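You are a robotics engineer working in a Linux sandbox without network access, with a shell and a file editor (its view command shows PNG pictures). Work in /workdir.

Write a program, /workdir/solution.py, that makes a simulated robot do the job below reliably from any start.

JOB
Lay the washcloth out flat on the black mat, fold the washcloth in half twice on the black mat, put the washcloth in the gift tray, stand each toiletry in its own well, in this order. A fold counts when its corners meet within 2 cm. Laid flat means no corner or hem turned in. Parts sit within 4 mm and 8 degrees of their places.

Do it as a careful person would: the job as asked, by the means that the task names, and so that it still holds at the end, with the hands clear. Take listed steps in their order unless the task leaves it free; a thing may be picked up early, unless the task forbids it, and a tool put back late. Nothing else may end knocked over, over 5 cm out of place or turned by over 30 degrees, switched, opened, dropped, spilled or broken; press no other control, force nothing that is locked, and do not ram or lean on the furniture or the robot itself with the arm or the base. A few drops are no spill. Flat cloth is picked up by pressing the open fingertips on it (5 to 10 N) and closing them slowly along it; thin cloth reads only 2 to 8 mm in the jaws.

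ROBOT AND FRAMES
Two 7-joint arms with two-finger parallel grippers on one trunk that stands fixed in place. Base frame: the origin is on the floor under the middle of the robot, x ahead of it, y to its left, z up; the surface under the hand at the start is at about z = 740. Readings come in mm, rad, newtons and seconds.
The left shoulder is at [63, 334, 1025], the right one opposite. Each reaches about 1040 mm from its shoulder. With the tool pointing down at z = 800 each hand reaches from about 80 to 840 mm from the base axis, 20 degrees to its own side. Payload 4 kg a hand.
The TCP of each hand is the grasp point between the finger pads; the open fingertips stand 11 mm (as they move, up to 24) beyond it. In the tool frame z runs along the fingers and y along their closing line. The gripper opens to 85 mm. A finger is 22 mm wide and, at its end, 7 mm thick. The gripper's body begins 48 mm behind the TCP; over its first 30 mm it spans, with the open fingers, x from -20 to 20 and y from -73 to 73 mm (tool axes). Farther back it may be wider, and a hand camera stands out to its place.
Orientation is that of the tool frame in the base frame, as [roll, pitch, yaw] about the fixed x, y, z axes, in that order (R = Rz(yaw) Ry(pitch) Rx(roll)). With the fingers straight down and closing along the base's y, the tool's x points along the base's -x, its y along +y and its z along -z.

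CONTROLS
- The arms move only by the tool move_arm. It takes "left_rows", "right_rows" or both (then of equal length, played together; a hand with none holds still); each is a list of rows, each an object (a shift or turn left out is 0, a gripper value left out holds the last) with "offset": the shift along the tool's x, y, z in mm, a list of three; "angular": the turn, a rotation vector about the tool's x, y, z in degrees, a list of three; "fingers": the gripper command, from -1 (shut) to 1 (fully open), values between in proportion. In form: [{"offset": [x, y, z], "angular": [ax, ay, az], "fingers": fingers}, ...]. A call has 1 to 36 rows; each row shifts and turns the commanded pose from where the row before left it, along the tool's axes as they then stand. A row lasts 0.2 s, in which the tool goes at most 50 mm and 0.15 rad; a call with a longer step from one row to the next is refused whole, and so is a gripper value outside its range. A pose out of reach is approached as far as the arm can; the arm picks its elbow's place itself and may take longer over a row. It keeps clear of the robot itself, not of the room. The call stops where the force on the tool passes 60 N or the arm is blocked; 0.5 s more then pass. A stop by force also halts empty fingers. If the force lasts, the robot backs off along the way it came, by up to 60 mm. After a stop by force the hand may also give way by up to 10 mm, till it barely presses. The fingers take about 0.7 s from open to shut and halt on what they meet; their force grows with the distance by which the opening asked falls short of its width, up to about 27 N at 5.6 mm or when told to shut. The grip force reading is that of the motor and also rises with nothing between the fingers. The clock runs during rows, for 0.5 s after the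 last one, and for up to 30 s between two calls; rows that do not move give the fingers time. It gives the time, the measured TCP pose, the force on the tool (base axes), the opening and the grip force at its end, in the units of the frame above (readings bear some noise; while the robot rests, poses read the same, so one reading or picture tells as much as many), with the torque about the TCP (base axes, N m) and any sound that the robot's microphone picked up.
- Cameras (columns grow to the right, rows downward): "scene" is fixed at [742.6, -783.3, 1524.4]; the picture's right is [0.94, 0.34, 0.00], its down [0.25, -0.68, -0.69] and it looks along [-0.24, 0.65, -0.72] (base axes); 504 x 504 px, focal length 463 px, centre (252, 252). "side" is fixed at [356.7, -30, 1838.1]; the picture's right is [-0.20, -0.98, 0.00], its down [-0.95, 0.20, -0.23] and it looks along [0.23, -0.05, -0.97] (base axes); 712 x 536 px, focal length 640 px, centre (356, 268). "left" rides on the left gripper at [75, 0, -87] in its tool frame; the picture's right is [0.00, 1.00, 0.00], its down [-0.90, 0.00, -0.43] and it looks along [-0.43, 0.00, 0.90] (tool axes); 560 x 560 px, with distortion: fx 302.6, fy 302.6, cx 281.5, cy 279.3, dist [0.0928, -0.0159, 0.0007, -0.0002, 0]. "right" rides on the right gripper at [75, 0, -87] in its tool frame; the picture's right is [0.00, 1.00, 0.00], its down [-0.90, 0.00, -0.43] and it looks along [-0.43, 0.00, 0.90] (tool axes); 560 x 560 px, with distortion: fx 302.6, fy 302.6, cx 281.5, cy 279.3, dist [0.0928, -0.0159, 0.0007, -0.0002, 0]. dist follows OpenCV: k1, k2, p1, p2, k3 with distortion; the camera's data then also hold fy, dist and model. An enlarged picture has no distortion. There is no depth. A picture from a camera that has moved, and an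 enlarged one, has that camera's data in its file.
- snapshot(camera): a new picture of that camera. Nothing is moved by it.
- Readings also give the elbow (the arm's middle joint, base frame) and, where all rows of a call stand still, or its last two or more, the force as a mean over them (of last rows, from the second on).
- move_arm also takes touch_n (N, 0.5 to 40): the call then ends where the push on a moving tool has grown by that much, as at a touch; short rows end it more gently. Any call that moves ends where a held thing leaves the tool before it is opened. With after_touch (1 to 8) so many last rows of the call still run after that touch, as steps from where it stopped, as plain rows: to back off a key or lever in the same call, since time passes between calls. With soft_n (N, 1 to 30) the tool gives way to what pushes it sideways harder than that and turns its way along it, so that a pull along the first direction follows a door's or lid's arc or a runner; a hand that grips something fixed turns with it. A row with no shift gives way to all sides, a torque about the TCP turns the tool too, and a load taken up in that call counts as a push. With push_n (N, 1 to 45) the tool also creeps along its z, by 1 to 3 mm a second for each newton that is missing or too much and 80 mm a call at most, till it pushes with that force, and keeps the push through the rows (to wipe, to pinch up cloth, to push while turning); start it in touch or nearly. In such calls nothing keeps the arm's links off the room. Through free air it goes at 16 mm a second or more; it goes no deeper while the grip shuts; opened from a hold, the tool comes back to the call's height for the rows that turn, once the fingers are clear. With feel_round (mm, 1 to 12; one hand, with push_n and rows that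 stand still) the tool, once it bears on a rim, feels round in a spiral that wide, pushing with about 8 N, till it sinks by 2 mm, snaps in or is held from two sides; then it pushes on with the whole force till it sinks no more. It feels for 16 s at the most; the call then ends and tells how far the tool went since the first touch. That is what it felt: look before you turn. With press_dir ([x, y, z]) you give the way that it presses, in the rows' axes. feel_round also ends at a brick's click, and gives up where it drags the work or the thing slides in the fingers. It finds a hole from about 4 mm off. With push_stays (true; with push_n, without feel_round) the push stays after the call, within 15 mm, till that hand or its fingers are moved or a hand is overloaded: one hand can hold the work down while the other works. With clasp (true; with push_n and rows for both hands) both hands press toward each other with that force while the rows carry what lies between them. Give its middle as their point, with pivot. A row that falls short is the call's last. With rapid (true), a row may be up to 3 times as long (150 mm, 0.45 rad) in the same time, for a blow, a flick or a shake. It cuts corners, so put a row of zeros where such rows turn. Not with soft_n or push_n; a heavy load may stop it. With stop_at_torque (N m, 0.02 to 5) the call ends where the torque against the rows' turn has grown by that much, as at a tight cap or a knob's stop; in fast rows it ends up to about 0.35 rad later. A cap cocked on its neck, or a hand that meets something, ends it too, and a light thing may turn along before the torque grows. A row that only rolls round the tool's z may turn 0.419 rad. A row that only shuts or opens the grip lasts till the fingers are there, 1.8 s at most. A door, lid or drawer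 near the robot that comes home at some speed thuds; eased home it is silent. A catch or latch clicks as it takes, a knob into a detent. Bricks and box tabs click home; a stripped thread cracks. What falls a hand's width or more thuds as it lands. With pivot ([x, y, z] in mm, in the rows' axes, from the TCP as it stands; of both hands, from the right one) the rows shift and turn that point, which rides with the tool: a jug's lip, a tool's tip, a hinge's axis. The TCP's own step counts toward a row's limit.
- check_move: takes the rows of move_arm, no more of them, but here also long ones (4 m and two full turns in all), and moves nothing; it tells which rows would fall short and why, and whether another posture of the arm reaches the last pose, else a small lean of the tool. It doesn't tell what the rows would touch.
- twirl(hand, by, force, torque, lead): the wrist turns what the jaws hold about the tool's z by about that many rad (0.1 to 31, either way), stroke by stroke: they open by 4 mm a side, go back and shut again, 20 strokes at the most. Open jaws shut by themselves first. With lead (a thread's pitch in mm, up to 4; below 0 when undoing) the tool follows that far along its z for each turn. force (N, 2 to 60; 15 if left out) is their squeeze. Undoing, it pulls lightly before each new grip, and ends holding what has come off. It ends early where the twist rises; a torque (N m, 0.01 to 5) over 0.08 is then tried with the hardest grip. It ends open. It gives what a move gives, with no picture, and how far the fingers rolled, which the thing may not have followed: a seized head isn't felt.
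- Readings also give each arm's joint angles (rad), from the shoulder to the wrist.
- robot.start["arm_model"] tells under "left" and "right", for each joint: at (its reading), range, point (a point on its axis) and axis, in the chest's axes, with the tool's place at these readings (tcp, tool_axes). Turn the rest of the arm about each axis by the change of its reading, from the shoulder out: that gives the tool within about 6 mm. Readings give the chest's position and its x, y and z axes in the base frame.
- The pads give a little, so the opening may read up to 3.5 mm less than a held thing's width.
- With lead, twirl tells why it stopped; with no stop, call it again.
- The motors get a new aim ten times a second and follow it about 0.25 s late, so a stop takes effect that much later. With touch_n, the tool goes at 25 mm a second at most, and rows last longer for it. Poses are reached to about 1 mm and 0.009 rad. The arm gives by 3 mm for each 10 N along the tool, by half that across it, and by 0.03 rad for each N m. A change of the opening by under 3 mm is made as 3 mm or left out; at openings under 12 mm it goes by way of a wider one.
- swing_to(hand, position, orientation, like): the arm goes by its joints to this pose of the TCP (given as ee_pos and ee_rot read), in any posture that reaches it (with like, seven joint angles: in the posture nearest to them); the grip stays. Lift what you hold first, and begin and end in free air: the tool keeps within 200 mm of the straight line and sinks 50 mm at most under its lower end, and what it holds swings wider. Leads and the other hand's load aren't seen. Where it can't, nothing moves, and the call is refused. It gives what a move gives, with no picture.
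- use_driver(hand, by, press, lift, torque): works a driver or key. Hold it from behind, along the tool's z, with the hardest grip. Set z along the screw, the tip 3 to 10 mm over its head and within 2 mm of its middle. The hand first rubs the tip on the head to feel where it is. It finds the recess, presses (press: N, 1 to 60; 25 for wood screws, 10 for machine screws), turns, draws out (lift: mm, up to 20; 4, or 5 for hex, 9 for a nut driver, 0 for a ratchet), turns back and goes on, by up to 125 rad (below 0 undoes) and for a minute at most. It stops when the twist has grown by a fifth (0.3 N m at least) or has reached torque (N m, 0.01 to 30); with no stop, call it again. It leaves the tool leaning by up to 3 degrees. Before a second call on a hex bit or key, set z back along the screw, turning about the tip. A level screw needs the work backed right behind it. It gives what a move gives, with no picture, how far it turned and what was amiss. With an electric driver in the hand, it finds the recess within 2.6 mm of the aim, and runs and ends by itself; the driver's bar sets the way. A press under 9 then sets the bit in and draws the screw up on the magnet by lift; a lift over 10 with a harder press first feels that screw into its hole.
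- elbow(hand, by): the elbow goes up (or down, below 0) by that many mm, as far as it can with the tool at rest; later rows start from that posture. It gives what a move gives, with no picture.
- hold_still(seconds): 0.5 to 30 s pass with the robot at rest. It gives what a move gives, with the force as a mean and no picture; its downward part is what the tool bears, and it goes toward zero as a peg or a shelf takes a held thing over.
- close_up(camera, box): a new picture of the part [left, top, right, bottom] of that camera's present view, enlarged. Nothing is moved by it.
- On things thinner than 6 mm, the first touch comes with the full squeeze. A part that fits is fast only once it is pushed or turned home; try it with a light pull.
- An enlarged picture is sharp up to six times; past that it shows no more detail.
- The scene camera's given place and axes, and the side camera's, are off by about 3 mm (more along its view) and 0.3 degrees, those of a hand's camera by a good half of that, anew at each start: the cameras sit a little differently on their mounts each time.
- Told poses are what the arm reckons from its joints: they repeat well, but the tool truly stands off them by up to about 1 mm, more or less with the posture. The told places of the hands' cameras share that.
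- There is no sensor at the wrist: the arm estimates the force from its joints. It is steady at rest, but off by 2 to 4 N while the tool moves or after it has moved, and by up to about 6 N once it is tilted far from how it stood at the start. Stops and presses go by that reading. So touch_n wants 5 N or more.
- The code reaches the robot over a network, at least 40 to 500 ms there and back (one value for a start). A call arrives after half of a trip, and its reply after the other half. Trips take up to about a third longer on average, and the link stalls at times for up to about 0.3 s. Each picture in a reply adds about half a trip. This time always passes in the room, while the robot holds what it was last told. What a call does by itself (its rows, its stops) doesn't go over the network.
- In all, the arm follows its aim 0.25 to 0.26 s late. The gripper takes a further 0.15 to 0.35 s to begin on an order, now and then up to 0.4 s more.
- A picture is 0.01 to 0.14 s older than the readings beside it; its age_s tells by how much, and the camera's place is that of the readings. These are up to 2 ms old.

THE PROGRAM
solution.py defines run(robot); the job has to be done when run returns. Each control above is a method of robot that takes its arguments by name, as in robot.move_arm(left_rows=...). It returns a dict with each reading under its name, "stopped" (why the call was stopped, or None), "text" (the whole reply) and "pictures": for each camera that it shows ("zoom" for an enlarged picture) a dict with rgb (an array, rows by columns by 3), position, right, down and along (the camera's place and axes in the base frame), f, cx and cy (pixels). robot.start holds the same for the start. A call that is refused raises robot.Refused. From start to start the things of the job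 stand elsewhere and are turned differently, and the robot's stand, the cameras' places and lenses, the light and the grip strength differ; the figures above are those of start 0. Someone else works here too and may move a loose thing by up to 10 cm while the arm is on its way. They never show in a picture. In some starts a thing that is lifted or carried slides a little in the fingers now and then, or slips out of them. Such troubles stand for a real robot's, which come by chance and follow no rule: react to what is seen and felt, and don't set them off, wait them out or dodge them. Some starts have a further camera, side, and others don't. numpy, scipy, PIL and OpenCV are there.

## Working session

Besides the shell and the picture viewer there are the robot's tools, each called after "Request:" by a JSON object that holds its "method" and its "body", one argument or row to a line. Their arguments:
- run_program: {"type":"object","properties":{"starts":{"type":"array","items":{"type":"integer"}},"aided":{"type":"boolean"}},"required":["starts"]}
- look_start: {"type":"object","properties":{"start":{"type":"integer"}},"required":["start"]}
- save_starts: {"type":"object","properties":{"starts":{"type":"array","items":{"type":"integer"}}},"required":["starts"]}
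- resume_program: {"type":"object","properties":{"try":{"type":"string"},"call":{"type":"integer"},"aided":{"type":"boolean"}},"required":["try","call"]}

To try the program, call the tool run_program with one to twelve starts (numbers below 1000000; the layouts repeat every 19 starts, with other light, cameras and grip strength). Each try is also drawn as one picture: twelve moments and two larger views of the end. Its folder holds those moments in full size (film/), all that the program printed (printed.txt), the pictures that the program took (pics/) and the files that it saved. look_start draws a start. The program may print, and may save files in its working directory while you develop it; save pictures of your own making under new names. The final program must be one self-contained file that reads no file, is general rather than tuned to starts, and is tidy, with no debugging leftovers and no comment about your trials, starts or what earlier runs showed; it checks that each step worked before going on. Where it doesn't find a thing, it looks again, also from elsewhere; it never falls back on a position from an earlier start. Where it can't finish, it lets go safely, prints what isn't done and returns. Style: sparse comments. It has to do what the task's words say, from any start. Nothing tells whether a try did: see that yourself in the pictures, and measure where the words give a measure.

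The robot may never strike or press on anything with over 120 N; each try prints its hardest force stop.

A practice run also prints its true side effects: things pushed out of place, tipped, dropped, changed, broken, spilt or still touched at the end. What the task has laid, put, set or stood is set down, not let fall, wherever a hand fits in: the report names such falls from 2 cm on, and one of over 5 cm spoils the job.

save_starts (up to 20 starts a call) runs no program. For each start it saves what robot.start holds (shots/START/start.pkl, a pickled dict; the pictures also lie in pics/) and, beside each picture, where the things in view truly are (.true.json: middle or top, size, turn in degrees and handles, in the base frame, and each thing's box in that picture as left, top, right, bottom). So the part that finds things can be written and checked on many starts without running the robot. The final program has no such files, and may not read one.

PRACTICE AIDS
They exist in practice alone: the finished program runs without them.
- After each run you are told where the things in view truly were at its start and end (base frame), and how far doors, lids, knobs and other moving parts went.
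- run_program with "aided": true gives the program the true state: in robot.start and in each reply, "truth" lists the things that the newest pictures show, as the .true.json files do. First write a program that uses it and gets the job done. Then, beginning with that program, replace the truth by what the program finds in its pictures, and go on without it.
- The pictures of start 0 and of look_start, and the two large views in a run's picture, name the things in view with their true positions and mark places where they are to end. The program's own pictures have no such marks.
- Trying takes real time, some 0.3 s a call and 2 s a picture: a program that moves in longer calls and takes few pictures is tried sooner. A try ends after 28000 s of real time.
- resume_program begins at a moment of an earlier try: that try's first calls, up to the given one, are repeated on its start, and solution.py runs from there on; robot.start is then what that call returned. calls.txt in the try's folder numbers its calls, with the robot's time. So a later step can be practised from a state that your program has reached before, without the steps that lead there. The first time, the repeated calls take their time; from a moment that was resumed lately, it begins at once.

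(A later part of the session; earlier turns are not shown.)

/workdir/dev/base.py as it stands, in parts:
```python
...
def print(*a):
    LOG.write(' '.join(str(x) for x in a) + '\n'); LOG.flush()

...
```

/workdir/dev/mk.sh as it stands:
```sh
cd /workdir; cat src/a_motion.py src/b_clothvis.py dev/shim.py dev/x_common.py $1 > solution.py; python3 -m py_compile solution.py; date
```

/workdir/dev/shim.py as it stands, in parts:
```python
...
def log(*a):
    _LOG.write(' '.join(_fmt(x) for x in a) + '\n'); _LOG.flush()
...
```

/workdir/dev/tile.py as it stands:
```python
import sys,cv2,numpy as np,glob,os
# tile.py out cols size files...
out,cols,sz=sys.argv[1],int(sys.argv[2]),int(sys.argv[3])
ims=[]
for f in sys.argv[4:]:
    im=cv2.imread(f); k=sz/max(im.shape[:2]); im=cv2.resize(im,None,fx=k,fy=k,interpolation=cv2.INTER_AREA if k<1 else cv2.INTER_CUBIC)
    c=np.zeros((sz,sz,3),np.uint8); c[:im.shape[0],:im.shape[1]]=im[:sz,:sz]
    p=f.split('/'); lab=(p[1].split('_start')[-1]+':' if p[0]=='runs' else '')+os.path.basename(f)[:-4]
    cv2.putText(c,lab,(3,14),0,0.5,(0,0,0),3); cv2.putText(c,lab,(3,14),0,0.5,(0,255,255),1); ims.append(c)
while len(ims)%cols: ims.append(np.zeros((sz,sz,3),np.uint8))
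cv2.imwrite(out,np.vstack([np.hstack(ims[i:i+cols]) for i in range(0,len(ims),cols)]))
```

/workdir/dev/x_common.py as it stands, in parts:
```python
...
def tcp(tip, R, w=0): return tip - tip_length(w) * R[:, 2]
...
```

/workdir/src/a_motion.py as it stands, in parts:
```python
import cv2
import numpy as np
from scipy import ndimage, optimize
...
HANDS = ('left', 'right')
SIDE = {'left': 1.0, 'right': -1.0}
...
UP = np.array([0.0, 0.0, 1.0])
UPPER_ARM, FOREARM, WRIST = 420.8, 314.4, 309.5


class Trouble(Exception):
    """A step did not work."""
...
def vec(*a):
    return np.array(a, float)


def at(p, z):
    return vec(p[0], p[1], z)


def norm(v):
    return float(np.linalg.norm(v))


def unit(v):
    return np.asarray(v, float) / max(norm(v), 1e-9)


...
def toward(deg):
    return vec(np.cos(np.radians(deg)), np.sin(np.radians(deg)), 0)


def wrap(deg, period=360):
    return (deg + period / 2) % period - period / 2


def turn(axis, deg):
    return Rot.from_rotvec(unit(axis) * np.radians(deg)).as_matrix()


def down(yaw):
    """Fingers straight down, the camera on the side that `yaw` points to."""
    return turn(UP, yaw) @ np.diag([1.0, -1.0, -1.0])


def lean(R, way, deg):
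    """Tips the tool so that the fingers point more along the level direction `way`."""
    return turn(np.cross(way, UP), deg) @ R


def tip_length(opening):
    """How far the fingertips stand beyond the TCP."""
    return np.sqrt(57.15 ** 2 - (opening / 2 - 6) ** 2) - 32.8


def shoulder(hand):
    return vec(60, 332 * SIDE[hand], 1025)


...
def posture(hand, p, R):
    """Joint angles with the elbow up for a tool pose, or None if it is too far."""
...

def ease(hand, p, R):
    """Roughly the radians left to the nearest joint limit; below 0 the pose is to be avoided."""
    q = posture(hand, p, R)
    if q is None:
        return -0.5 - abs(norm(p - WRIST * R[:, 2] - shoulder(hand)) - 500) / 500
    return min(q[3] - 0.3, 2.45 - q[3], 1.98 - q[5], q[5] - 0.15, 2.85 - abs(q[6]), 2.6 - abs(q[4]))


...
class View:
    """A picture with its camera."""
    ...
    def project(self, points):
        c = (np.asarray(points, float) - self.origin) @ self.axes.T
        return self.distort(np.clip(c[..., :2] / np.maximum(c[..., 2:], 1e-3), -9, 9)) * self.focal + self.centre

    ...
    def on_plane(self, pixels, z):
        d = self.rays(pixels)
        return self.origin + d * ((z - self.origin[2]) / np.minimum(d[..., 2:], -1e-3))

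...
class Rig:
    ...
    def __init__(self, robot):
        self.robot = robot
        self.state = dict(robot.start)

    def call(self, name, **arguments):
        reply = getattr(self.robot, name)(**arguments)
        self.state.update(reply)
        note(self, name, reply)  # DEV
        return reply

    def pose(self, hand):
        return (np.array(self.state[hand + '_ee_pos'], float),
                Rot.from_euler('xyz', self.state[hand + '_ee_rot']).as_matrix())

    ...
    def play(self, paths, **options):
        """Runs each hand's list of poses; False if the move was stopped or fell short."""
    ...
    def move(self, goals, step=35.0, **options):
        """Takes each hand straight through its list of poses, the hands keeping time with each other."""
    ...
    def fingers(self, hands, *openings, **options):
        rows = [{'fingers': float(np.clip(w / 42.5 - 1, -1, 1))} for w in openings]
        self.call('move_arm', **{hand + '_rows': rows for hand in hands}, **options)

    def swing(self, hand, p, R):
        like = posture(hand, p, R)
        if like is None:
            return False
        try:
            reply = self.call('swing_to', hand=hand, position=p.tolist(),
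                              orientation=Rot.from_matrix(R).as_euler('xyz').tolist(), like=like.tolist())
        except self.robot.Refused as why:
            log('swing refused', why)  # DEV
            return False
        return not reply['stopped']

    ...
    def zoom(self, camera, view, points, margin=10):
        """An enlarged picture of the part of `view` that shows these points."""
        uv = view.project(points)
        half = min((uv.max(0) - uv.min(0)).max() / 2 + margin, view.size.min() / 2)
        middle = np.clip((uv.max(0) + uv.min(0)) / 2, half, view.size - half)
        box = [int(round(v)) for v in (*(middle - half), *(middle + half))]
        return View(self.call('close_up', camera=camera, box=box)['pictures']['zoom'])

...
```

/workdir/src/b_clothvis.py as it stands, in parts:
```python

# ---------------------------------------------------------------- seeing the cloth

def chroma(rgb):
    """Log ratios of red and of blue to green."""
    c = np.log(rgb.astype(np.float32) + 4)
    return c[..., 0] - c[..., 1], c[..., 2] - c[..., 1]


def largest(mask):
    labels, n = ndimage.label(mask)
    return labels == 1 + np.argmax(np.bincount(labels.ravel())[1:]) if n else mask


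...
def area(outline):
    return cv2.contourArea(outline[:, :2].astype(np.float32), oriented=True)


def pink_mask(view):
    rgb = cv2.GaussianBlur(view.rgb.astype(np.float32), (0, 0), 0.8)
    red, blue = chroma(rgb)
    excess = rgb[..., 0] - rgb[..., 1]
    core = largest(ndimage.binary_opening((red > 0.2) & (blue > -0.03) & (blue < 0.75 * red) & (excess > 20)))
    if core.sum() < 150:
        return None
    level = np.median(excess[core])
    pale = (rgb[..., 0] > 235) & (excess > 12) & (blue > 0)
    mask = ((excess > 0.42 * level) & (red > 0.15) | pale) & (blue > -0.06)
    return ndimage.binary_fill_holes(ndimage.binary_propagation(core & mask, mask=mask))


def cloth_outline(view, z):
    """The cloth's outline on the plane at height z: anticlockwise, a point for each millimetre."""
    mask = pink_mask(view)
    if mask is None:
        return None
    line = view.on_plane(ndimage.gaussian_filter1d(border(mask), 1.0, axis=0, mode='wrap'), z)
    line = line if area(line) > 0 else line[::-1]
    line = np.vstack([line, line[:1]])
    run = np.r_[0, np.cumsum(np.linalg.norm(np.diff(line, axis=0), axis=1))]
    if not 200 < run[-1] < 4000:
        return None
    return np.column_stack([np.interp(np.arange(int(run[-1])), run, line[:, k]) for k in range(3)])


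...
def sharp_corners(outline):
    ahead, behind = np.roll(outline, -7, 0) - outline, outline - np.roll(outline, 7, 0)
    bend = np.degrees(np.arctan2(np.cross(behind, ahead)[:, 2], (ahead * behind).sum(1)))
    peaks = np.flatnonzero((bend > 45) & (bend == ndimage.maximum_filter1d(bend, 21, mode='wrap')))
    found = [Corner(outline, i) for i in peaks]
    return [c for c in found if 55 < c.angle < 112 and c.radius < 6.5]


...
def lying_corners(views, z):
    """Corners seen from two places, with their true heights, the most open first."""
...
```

View /workdir/dev/v.png

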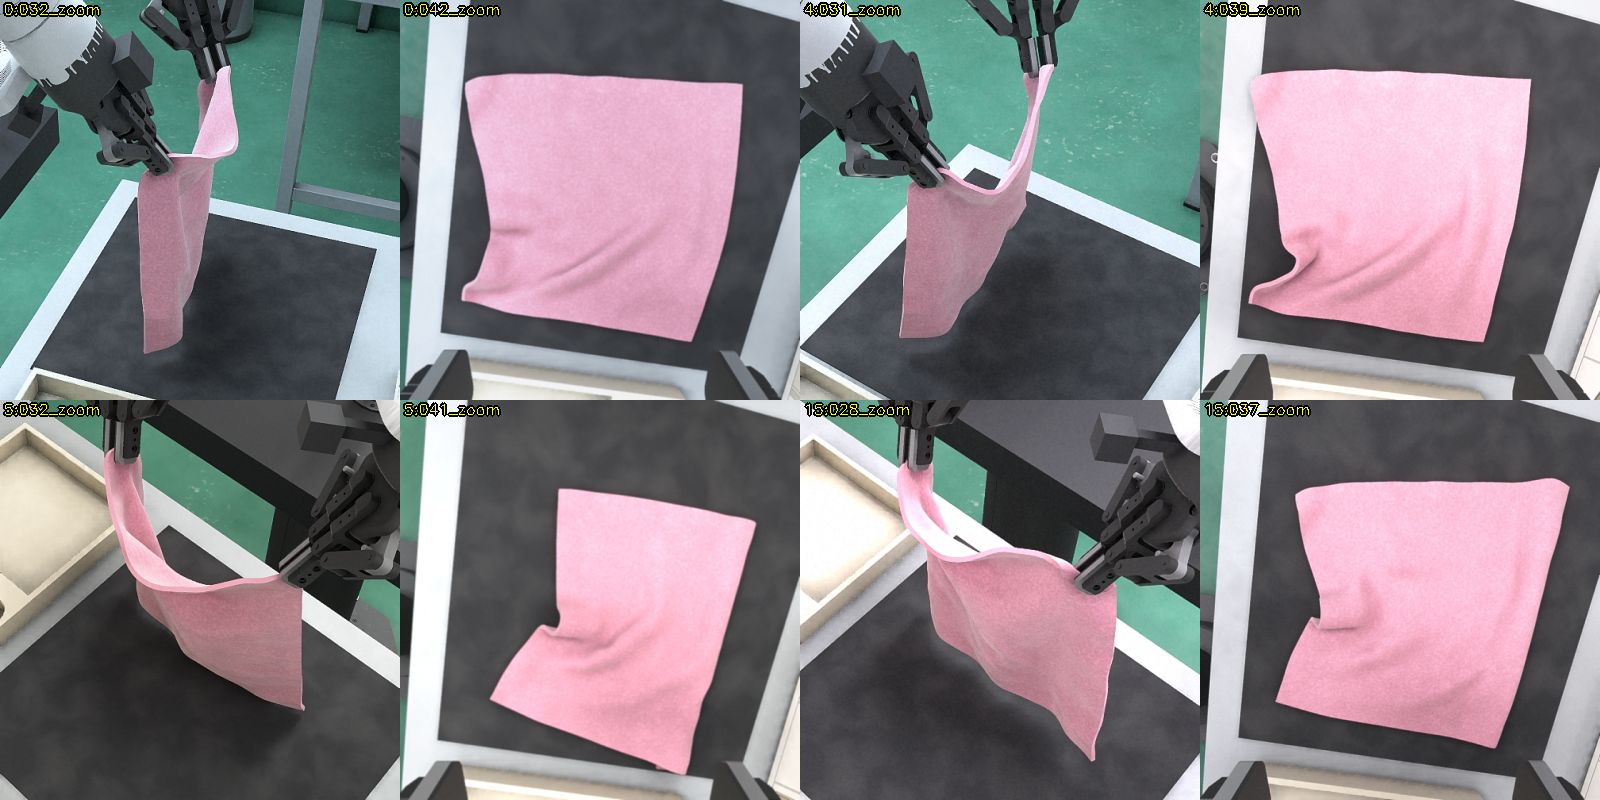

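```bash
cd /workdir && python3 - <<'E'
import json,glob,numpy as np
for s in range(19):
    T={}
    for f in glob.glob(f'shots/{s}/pics/*.true.json'):
        d=json.load(open(f))
        d=d if isinstance(d,list) else d.get('things',d)
        for t in d:
            if 'centre' in t: T[t['name']]=t
    c=np.array(T['gift tray']['centre'])
    print(s,'mat',(c[:2]+[25,320]).round().astype(int),c[2],'cloth rel',(np.array(T['washcloth']['centre'][:2])-c[:2]-[25,320]).round().astype(int),' '.join(n.split()[0]+str((np.array(T[n]['centre'][:2])-c[:2]).round().astype(int).tolist()).replace(' ','') for n in ('toner bottle','cream jar','soap carton','serum bottle','balm stick') if n in T), T.get('soap carton',{}).get('yaw'))
print([ (k,v) for k,v in T.items() if k in('gift tray','soap carton')])
E
python3 dev/tile.py dev/v.png 2 760 runs/002_start0/pics/007_right.png $(ls runs/002_start0/pics/*.png | tail -1); ls runs/002_start0/pics/*.png
```

```text
0 mat [551  80] 758.0 cloth rel [-18 -30] toner[-49,-226] cream[153,-168] soap[248,-214] serum[-46,-140] balm[-136,-136] -64.0
1 mat [601 180] 758.0 cloth rel [-25  10] toner[41,-162] cream[-63,-168] soap[149,-153] serum[3,-260] balm[-169,-99] 96.0
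2 mat [451 230] 758.0 cloth rel [49 39] toner[-129,-238] cream[-72,-170] soap[266,-56] serum[16,-259] balm[-16,-211] -69.0
3 mat [451 230] 758.0 cloth rel [50  9] toner[224,-89] cream[-83,-202] soap[245,-178] serum[107,-179] balm[-15,-219] -175.0
4 mat [601 130] 758.0 cloth rel [-58 -10] toner[116,-177] cream[6,-148] soap[236,-131] serum[11,-229] balm[-74,-226] 13.0
5 mat [501 130] 758.0 cloth rel [17 12] toner[209,-90] cream[37,-160] soap[138,-153] serum[-56,-144] balm[82,-218] -57.0
6 mat [551 180] 758.0 cloth rel [-34  -5] toner[55,-153] cream[-136,-236] soap[-10,-226] serum[205,-104] balm[210,-226] 160.0
7 mat [451 230] 758.0 cloth rel [ 41 -27] toner[-144,-172] cream[-80,-160] soap[244,-227] serum[22,-148] balm[66,-212] 141.0
8 mat [451 230] 758.0 cloth rel [33 59] toner[41,-178] cream[-22,-152] soap[106,-192] serum[-100,-142] balm[-168,-60] -87.0
9 mat [401 130] 758.0 cloth rel [14 18] toner[140,-171] cream[221,-156] soap[52,-141] serum[-85,-140] balm[-171,-37] 112.0
10 mat [451 180] 758.0 cloth rel [26  3] toner[193,-68] cream[92,-178] soap[-59,-180] serum[13,-198] balm[-16,-265] -112.0
11 mat [551 180] 758.0 cloth rel [ -5 -19] toner[142,-210] cream[11,-270] soap[269,-172] serum[-19,-162] balm[53,-188] -154.0
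12 mat [501 230] 758.0 cloth rel [-5  1] toner[178,-144] cream[-134,-255] soap[-111,-188] serum[7,-256] balm[228,-187] 175.0
13 mat [551  80] 758.0 cloth rel [-24   4] toner[194,-151] cream[-120,-141] soap[10,-156] serum[-131,-220] balm[141,-158] 154.0
14 mat [651  30] 758.0 cloth rel [-23  46] toner[188,-147] cream[-95,-146] soap[-19,-243] serum[56,-157] balm[-96,-233] 80.0
15 mat [501 280] 758.0 cloth rel [13 26] toner[85,-199] cream[-78,-161] soap[-2,-162] serum[314,-84] balm[-109,-238] 62.0
16 mat [551 130] 758.0 cloth rel [-13 -20] toner[245,-70] cream[-31,-211] soap[-140,-228] serum[-132,-138] balm[-31,-134] 99.0
17 mat [451 180] 758.0 cloth rel [20 19] toner[185,-84] cream[229,-214] soap[-115,-253] serum[158,-192] balm[-103,-161] 78.0
18 mat [551 230] 758.0 cloth rel [-17  33] toner[260,-144] cream[289,-221] soap[110,-191] serum[11,-264] balm[-132,-210] 126.0
[('soap carton', {'name': 'soap carton', 'centre': [636.0, -281.0, 765.0], 'size': [24.0, 48.0, 50.0], 'yaw': 126.0, 'tilt': 0, 'foot_top_z': [740.0, 790.0], 'box': [-3, 312, 36, 364]}), ('gift tray', {'name': 'gift tray', 'centre': [526.0, -90.0, 758.0], 'size': [210.0, 270.0, 36.0], 'yaw': -90.0, 'tilt': 0, 'foot_top_z': [740.0, 776.0], 'box': [-5, 143, 223, 357]})]
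runs/002_start0/pics/000_left.png
runs/002_start0/pics/000_right.png
runs/002_start0/pics/000_scene.png
runs/002_start0/pics/000_side.png
runs/002_start0/pics/002_left.png
runs/002_start0/pics/003_zoom.png
runs/002_start0/pics/004_zoom.png
runs/002_start0/pics/007_right.png
```

View /workdir/dev/v.png

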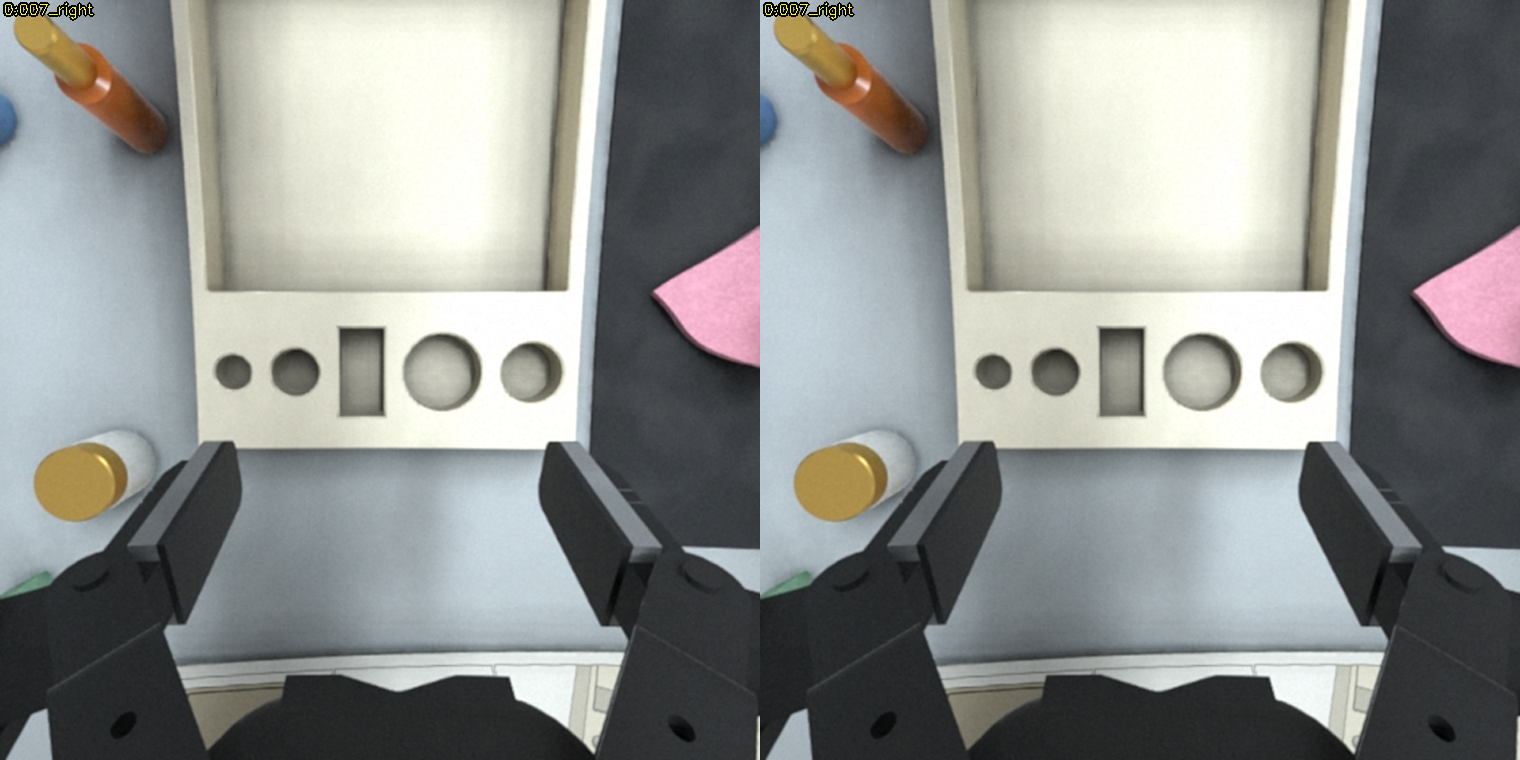

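```bash
cd /workdir && cat > dev/lib.py <<'E'
import json,glob,sys,os
import numpy as np,cv2
def load_src(*names):
    g={'log':lambda *a:None,'note':lambda *a:None}
    for f in sorted(glob.glob('/workdir/src/*.py')):
        if not names or os.path.basename(f)[0] in names: exec(compile(open(f).read(),f,'exec'),g)
    return g
def pic(f):
    d=json.load(open(f[:-4]+'.json')); d['rgb']=cv2.imread(f)[...,::-1].copy(); return d
def montage(ims,cols,sz,out='/workdir/dev/v.png'):
    o=[]
    for im in ims:
        k=sz/max(im.shape[:2]); im=cv2.resize(im,None,fx=k,fy=k,interpolation=cv2.INTER_AREA if k<1 else cv2.INTER_CUBIC)
        if im.ndim==2: im=np.dstack([im]*3)
        c=np.zeros((sz,sz,3),np.uint8); c[:im.shape[0],:im.shape[1]]=im[:sz,:sz]; o.append(c)
    while len(o)%cols: o.append(np.zeros((sz,sz,3),np.uint8))
    cv2.imwrite(out,np.vstack([np.hstack(o[i:i+cols]) for i in range(0,len(o),cols)])[...,::-1])
def label(im,t,p=(4,18),s=0.6,c=(255,255,0)):
    p=tuple(int(v) for v in p); cv2.putText(im,t,p,0,s,(0,0,0),3); cv2.putText(im,t,p,0,s,c,1)
def ip(p): return tuple(int(round(v)) for v in p)
E
cat > dev/t1.py <<'E'
from lib import *
globals().update(load_src())
ims=[]
for s,idx in ((10,0),(0,2),(4,2),(5,2),(7,2),(15,2),(10,2),(7,0)):
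    fs=sorted(glob.glob(f'/workdir/runs/007_start{s}/pics/*zoom.png'))[idx:idx+2]
    vs=[View(pic(f)) for f in fs]
    for v in (vs if (s,idx)==(10,0) else vs[:1]):
        im=v.rgb.copy(); o=cloth_outline(v,745.5)
        cv2.polylines(im,[v.project(o).round().astype(np.int32)],True,(0,255,0),1)
        for c in sharp_corners(o): cv2.circle(im,ip(v.project(c.point)),6,(0,255,255),1)
        for c in lying_corners(vs,745.5): label(im,'%d h%d %d/%d'%(c.score,c.height,*c.lengths),v.project(c.point)+[-60,-8])
        label(im,str(s)); ims.append(im)
montage(ims[:8],4,400)
E
cd dev && python3 t1.py
```

```text
(no output)
```

View /workdir/dev/v.png

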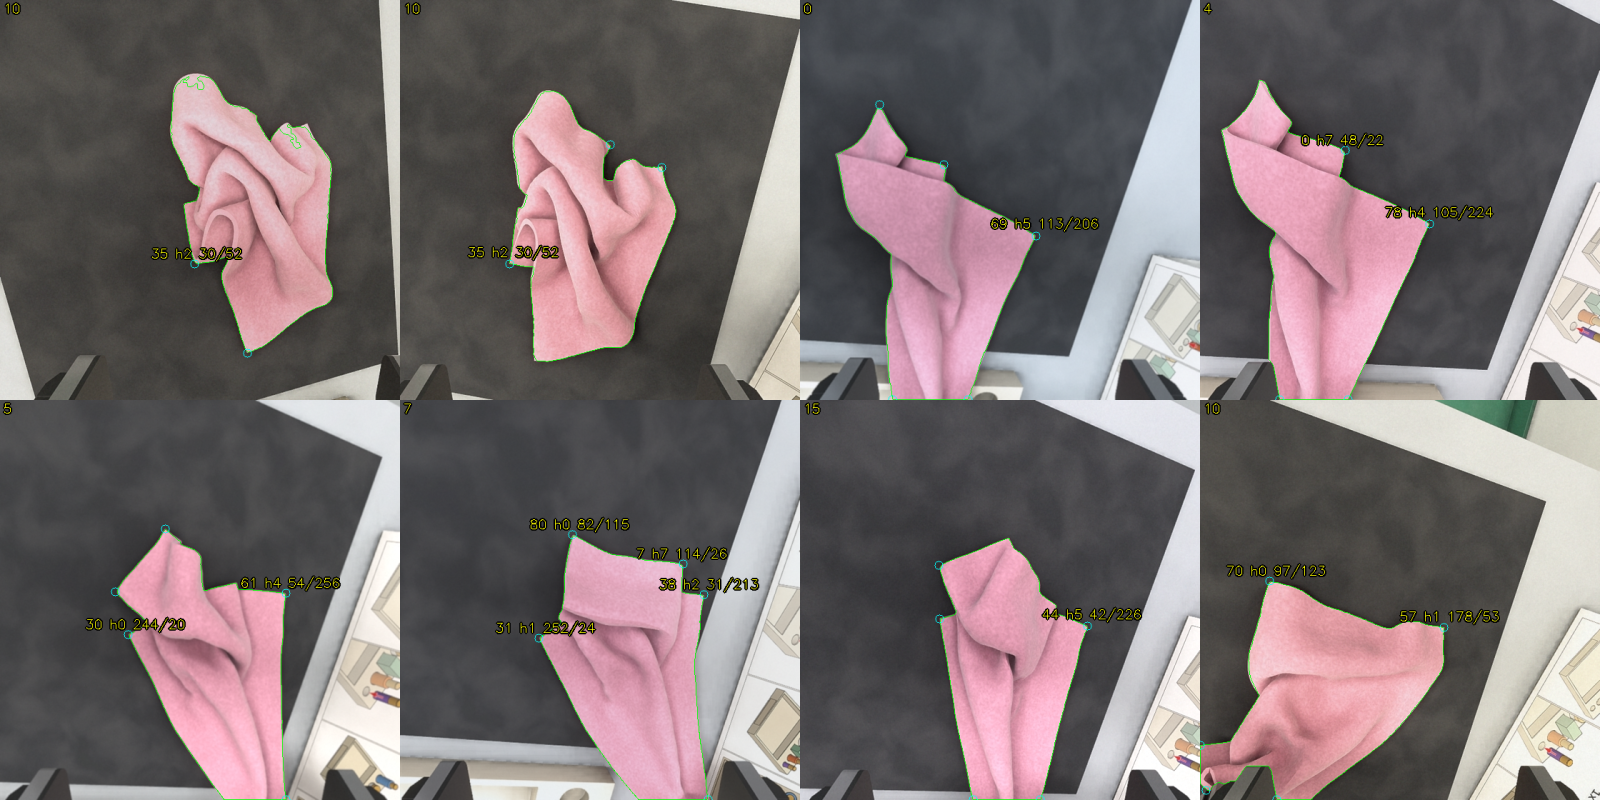

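```bash
cd /workdir && python3 - <<'E'
import re
s=open('src/a_motion.py').read()
s=s.replace('''UPPER_ARM, FOREARM, WRIST = 420.8, 314.4, 309.5
''','''UPPER_ARM, FOREARM, WRIST = 420.8, 314.4, 309.5
OPEN = 85.0
TABLE = 740.0
''')
s=s.replace('''def shoulder(hand):''','''def tcp(tip, R, opening=0.0):
    return tip - tip_length(opening) * R[:, 2]


def square(centre, half, yaw=0.0):
    return np.array([centre + toward(yaw + a) * half * np.sqrt(2) for a in (45, 135, 225, 315)])


def shoulder(hand):''')
s=s.replace('''def ease(hand, p, R):
    """Roughly the radians left to the nearest joint limit; below 0 the pose is to be avoided."""
    q = posture(hand, p, R)
    if q is None:
        return -0.5 - abs(norm(p - WRIST * R[:, 2] - shoulder(hand)) - 500) / 500
    return min(q[3] - 0.3, 2.45 - q[3], 1.98 - q[5], q[5] - 0.15, 2.85 - abs(q[6]), 2.6 - abs(q[4]))
''','''def ease(hand, p, R, roll=True):
    """Roughly the radians left to the nearest joint limit; below 0 the pose is to be avoided."""
    q = posture(hand, p, R)
    if q is None:
        return -0.5 - abs(norm(p - WRIST * R[:, 2] - shoulder(hand)) - 500) / 500
    return min(q[3] - 0.3, 2.45 - q[3], 1.98 - q[5], q[5] - 0.15, 2.6 - abs(q[4]), 2.85 - abs(q[6]) * roll)


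def within_reach(hand, tip, R):
    """The pose with the shut fingertips at `tip`, leaned away from R no more than the arm needs."""
    outward = at(tip - shoulder(hand), 0)
    leans = {deg: lean(R, outward, deg) for deg in range(-40, 51, 2)}
    best = max(leans, key=lambda deg: min(0.06, ease(hand, tcp(tip, leans[deg]), leans[deg], False)) - abs(deg) / 2000)
    return tcp(tip, leans[best]), leans[best]


def gap(first, second):
    """Roughly the free space between the two hands at these poses."""
    balls = np.array([[0, 0, 0, 15], [0, 35, -60, 30], [0, -35, -60, 30], [70, 0, -100, 35],
                      [0, 0, -130, 48], [0, 0, -200, 48], [0, 0, -300, 65]])
    a, b = (pose[0] + balls[:, :3] @ pose[1].T for pose in (first, second))
    return (np.linalg.norm(a[:, None] - b, axis=2) - balls[:, 3, None] - balls[:, 3]).min()
''')
i=s.index('    def swing(self')
s=s[:i]+'''    def route(self, hand, p, R, opening):
        """A straight way that turns the wrist the way round that its last joint allows."""
        start, S = self.pose(hand)
        axis = np.cross(S[:, 2], R[:, 2])
        tilt = unit(axis) * np.arctan2(norm(axis), S[:, 2] @ R[:, 2])
        rest = (Rot.from_rotvec(tilt).as_matrix() @ S).T @ R
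        wanted = self.roll_to(hand, p, R)
        roll = wanted + wrap(np.arctan2(rest[1, 0], rest[0, 0]) - wanted, 2 * np.pi)
        n = max(1, int(np.ceil(norm(p - start) / 45)), int(np.ceil(np.hypot(roll, norm(tilt)) / 0.145)))
        return [(start + (p - start) * s,
                 Rot.from_rotvec(tilt * s).as_matrix() @ S @ Rot.from_rotvec(UP * roll * s).as_matrix(), opening)
                for s in np.arange(1, n + 1) / n]

    def roll_to(self, hand, p, R):
        q = posture(hand, p, R)
        return 0.0 if q is None else SIDE[hand] * (q[6] - self.state[hand + '_joint angles'][6])

    def travel(self, goals, opening=None):
        for _ in range(2):
            if self.play({hand: self.route(hand, *goal, opening) for hand, goal in goals.items()}):
                return True
            if self.state['stopped']:
                break
        return False

    def rise(self, hands, z):
        low = {hand: self.pose(hand) for hand in hands if self.pose(hand)[0][2] < z - 5}
        if low:
            self.move({hand: [(at(p, z), R)] for hand, (p, R) in low.items()})

    def snap(self, hand):
        return View(self.call('snapshot', camera=hand)['pictures'][hand])

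    def camera(self, hand, p, R):
        """The hand's camera as it stands at this pose of the tool."""
        if hand not in self.mounts:
            self.mounts[hand] = (self.snap(hand), *self.pose(hand))
        known, q, Q = self.mounts[hand]
        view = copy.copy(known)
        view.origin = p + R @ Q.T @ (known.origin - q)
        view.axes = known.axes @ Q @ R.T
        return view

    def zoom(self, hand, points):
        """An enlarged picture, by the hand's camera, of these points."""
        view = self.camera(hand, *self.pose(hand))
        uv = view.project(points)
        half = int(np.clip((uv.max(0) - uv.min(0)).max() / 2, 40, view.size.min() / 2))
        centre = np.clip((uv.max(0) + uv.min(0)) / 2, half, view.size - half).astype(int)
        box = [int(v) for v in (*(centre - half), *(centre + half))]
        return View(self.call('close_up', camera=hand, box=box)['pictures']['zoom'])

    def vantage(self, hand, target, eye, yaws=(0, 90, -90, 180)):
        """A pose from which the camera, at or near `eye`, sees the target clear of the fingers."""
        mount = self.camera(hand, np.zeros(3), np.eye(3)).origin
        home = unit(at(shoulder(hand) - eye, 0))
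        choices = []
        for yaw, pull in itertools.product(yaws, (0, 40, -40, 80, -80, 120, 170, 230, 300)):
            place = eye + home * pull
            ray, wanted = down(yaw) @ unit(vec(-0.14, 0, 1)), unit(target - place)
            axis = np.cross(ray, wanted)
            R = turn(axis, np.degrees(np.arcsin(norm(axis)))) @ down(yaw)
            p = place - R @ mount
            choices.append((5 * min(0.12, ease(hand, p, R)) - abs(pull) / 800 - abs(self.roll_to(hand, p, R)) / 15, p, R))
        return max(choices, key=lambda choice: choice[0])[1:]
'''
s=s.replace("        self.state = dict(robot.start)\n","        self.state = dict(robot.start)\n        pictures = robot.start.get('pictures') or {}\n        self.mounts = {hand: (View(pictures[hand]), *self.pose(hand)) for hand in HANDS if hand in pictures}\n")
s=s.replace('import cv2\n','import copy\nimport itertools\n\nimport cv2\n',1)
open('src/a_motion.py','w').write(s)

s=open('src/b_clothvis.py').read()
i=s.index('def pink_mask'); j=s.index('def cloth_outline')
s=s[:i]+'''def balanced(view, blur=0.8):
    """The picture, smoothed, with the colour cast of its grey parts taken out."""
    rgb = cv2.GaussianBlur(view.rgb.astype(np.float32), (0, 0), blur)
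    red, blue = chroma(rgb)
    grey = (np.abs(red) < 0.14) & (np.abs(blue) < 0.18) & (rgb.max(2) < 240) & (rgb[..., 1] > 30)
    if grey.sum() > 500:
        rgb *= np.exp(-vec(np.median(red[grey]), 0, np.median(blue[grey]))).astype(np.float32)
    return rgb


def pink_mask(view):
    rgb = balanced(view)
    red, blue = chroma(rgb)
    excess = rgb[..., 0] - rgb[..., 1]
    core = largest(ndimage.binary_opening((red > 0.18) & (blue > -0.03) & (blue < 0.75 * red) & (excess > 20)))
    if core.sum() < 150:
        return None
    pale = (view.rgb[..., 0] > 235) & (excess > 16) & (blue > 0.01)
    mask = (excess > 0.42 * np.median(excess[core])) & (red > 0.12) & (blue > -0.14) | pale
    return ndimage.binary_fill_holes(ndimage.binary_propagation(core & mask, mask=mask))


'''+s[j:]
s+='''

def box_round(points):
    """The centre, the two sides and the turn (within 45 degrees) of the smallest rectangle round the points."""
    centre, sides, yaw = cv2.minAreaRect(points[:, :2].astype(np.float32))
    if abs(wrap(yaw, 180)) > 45:
        sides = sides[::-1]
    return vec(*centre, points[0, 2]), vec(*sides), wrap(yaw, 90)


def mat_box(view):
    """The rectangle round the dark patch that the cloth lies on."""
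    rgb = balanced(view, 1.2)
    red, blue = chroma(rgb)
    clear = np.broadcast_to(np.arange(len(rgb))[:, None] < view.clear_rows, red.shape)
    grey = (np.abs(red) < 0.2) & (np.abs(blue) < 0.22) & clear
    level = cv2.threshold(np.uint8(16 * np.sqrt(rgb[..., 1][grey])), 0, 255, cv2.THRESH_OTSU)[0]
    dark = grey & (16 * np.sqrt(rgb[..., 1]) < level)
    cloth = pink_mask(view)
    if cloth is not None:
        dark |= ndimage.binary_dilation(cloth, iterations=3) & clear
    patch = largest(ndimage.binary_opening(ndimage.binary_fill_holes(dark), iterations=4))
    patch &= grey
    if patch.sum() < 2000:
        return None
    return box_round(view.on_plane(cv2.convexHull(np.argwhere(patch)[:, ::-1].astype(np.int32))[:, 0], MAT_TOP))


def flat_corners(outline):
    """The four corners, if the outline is that of the cloth lying flat."""
    centre, sides, yaw = box_round(outline)
    tips = sharp_corners(outline)
    if len(tips) < 4 or np.abs(sides - CLOTH).max() > 16 or area(outline) < 0.95 * CLOTH ** 2:
        return None
    corners = [min(tips, key=lambda c: norm(c.point - p)) for p in square(centre, CLOTH / 2, yaw)]
    spans = [norm(corners[k].point - corners[k - 1].point) for k in range(4)]
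    log('FLAT', area(outline) / CLOTH ** 2, spans)  # DEV
    return corners if min(spans) > CLOTH - 9 else None


def edge_pairs(outline, corners):
    """Pairs of corners that one edge of the cloth joins, in anticlockwise order, the best first."""
    place = {c: np.argmin(np.linalg.norm(outline - c.point, axis=1)) for c in corners}
    pairs = []
    for a, b in itertools.permutations(corners, 2):
        run, chord = (place[b] - place[a]) % len(outline), b.point - a.point
        if (CLOTH - 50 < run < CLOTH + 25 and 185 < norm(chord) < CLOTH + 10
                and min(a.sides[0] @ unit(chord), -b.sides[1] @ unit(chord)) > 0.7):
            pairs.append((min(a.score, b.score) + 0.2 * norm(chord) - 0.3 * abs(run - CLOTH), a, b))
    return sorted(pairs, key=lambda pair: -pair[0])
'''
s=s.replace('''# ---------------------------------------------------------------- seeing the cloth
''','''# ---------------------------------------------------------------- seeing the cloth

MAT = vec(360, 380)
MAT_TOP = TABLE + 2
CLOTH = 280.0
CLOTH_TOP = MAT_TOP + 3.5

''')
open('src/b_clothvis.py','w').write(s)
E
python3 - <<'E'
import pickle,numpy as np
from scipy.spatial.transform import Rotation as Rot
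for s in range(0,20):
    d=pickle.load(open(f'/workdir/shots/{s}/start.pkl','rb'))
    o=[]
    for h in ('left','right'):
        p=np.array(d[h+'_ee_pos']);R=Rot.from_euler('xyz',d[h+'_ee_rot']).as_matrix();c=d['pictures'][h]
        o+=[p.round(),(R.T@(c['position']-p)).round(1),(R.T@c['along']).round(2),round(c['f'])]
    print(s,*o,np.round(d['chest position']))
E
```

```text
0 [ 375.   26. 1049.] [ 75.1   0.4 -88. ] [-0.43 -0.    0.9 ] 303 [ 504. -433. 1024.] [ 75.8  -0.8 -86.2] [-0.43 -0.    0.9 ] 303 [   0.    0. 1025.]
1 [ 533.  107. 1013.] [ 75.3   0.2 -87.9] [-0.43  0.    0.9 ] 303 [ 443. -315. 1090.] [ 75.3  -1.2 -86.4] [-0.43 -0.    0.9 ] 303 [  -0.    0. 1025.]
2 [ 446.  112. 1049.] [ 75.2   0.5 -88. ] [-0.43  0.    0.9 ] 303 [ 478. -258. 1072.] [ 76.4  -0.3 -85.9] [-0.43  0.    0.9 ] 303 [   0.   -0. 1025.]
3 [503. 206. 990.] [ 75.   -0.2 -88. ] [-0.43 -0.    0.9 ] 303 [ 473. -268. 1043.] [ 74.1   0.8 -86.1] [-0.43 -0.    0.9 ] 303 [   0.   -0. 1025.]
4 [534. 100. 992.] [ 74.9  -0.4 -87.7] [-0.43  0.    0.9 ] 303 [ 526. -376.  992.] [ 74.2   0.5 -86.2] [-0.43  0.    0.9 ] 303 [   0.   -0. 1025.]
5 [ 454.   70. 1026.] [ 75.3   0.1 -88.2] [-0.43 -0.    0.9 ] 303 [ 502. -376. 1021.] [ 75.1  -0.8 -86.1] [-0.43 -0.    0.9 ] 303 [   0.   -0. 1025.]
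6 [ 536.   93. 1014.] [ 74.7  -0.1 -87.8] [-0.43 -0.    0.9 ] 303 [ 477. -260.  994.] [ 75.6   1.1 -86.2] [-0.43  0.    0.9 ] 303 [  -0.   -0. 1025.]
7 [ 447.  107. 1048.] [ 74.8  -0.  -88.2] [-0.43  0.    0.9 ] 303 [ 524. -263. 1012.] [ 74.9   1.1 -86. ] [-0.43  0.    0.9 ] 303 [  -0.   -0. 1025.]
8 [ 520.  157. 1000.] [ 74.9   0.5 -87.8] [-0.43  0.    0.9 ] 303 [ 482. -250. 1018.] [ 75.9  -0.1 -86. ] [-0.43  0.    0.9 ] 303 [  -0.    0. 1025.]
9 [ 541.   57. 1068.] [ 75.5  -0.2 -87.9] [-0.43 -0.    0.9 ] 303 [ 461. -425. 1089.] [ 74.6  -1.2 -85.9] [-0.43 -0.    0.9 ] 303 [  -0.    0. 1025.]
10 [ 538.   80. 1003.] [ 74.8   0.3 -88.2] [-0.43 -0.    0.9 ] 303 [ 490. -361. 1050.] [ 75.9   1.  -85.4] [-0.43 -0.    0.9 ] 303 [  -0.    0. 1025.]
11 [ 444.  120. 1055.] [ 75.6   0.3 -87.8] [-0.43 -0.    0.9 ] 303 [ 461. -288. 1022.] [ 75.8  -1.7 -85.6] [-0.43 -0.    0.9 ] 303 [   0.   -0. 1025.]
12 [ 434.  152. 1075.] [ 74.8  -0.6 -87.7] [-0.43 -0.    0.9 ] 303 [ 457. -294. 1084.] [ 74.1   0.7 -86. ] [-0.43 -0.    0.9 ] 303 [  -0.   -0. 1025.]
13 [376.  14. 993.] [ 74.8  -0.6 -87.8] [-0.43 -0.    0.9 ] 303 [ 516. -422. 1041.] [ 73.9   0.2 -85.9] [-0.43  0.    0.9 ] 303 [  -0.   -0. 1025.]
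14 [ 376.  -12. 1004.] [ 75.5   0.4 -87.8] [-0.43  0.    0.9 ] 303 [ 466. -431. 1048.] [ 75.5  -1.3 -85.8] [-0.43 -0.    0.9 ] 303 [  -0.    0. 1025.]
15 [ 497.  221. 1036.] [ 74.9  -0.5 -88.1] [-0.43  0.    0.9 ] 303 [ 504. -200.  986.] [ 74.7   1.3 -85.8] [-0.43  0.    0.9 ] 303 [   0.    0. 1025.]
16 [533. 105. 993.] [ 75.3   0.5 -87.9] [-0.43  0.    0.9 ] 303 [ 506. -421. 1052.] [ 75.8  -0.8 -86.1] [-0.43  0.    0.9 ] 303 [   0.   -0. 1025.]
17 [ 535.   98. 1014.] [ 75.3  -0.1 -87.4] [-0.43  0.    0.9 ] 303 [ 443. -315. 1085.] [ 74.3  -0.8 -85.9] [-0.43 -0.    0.9 ] 303 [   0.   -0. 1025.]
18 [ 448.  105. 1045.] [ 75.4  -0.5 -87.8] [-0.43 -0.    0.9 ] 303 [ 489. -237. 1003.] [ 74.1   0.2 -85.9] [-0.43 -0.    0.9 ] 303 [  -0.   -0. 1025.]
19 [ 453.   76. 1064.] [ 74.9   0.1 -87.8] [-0.43 -0.    0.9 ] 303 [ 458. -428. 1042.] [ 74.6   1.  -86.3] [-0.43 -0.    0.9 ] 303 [  -0.   -0. 1025.]
```

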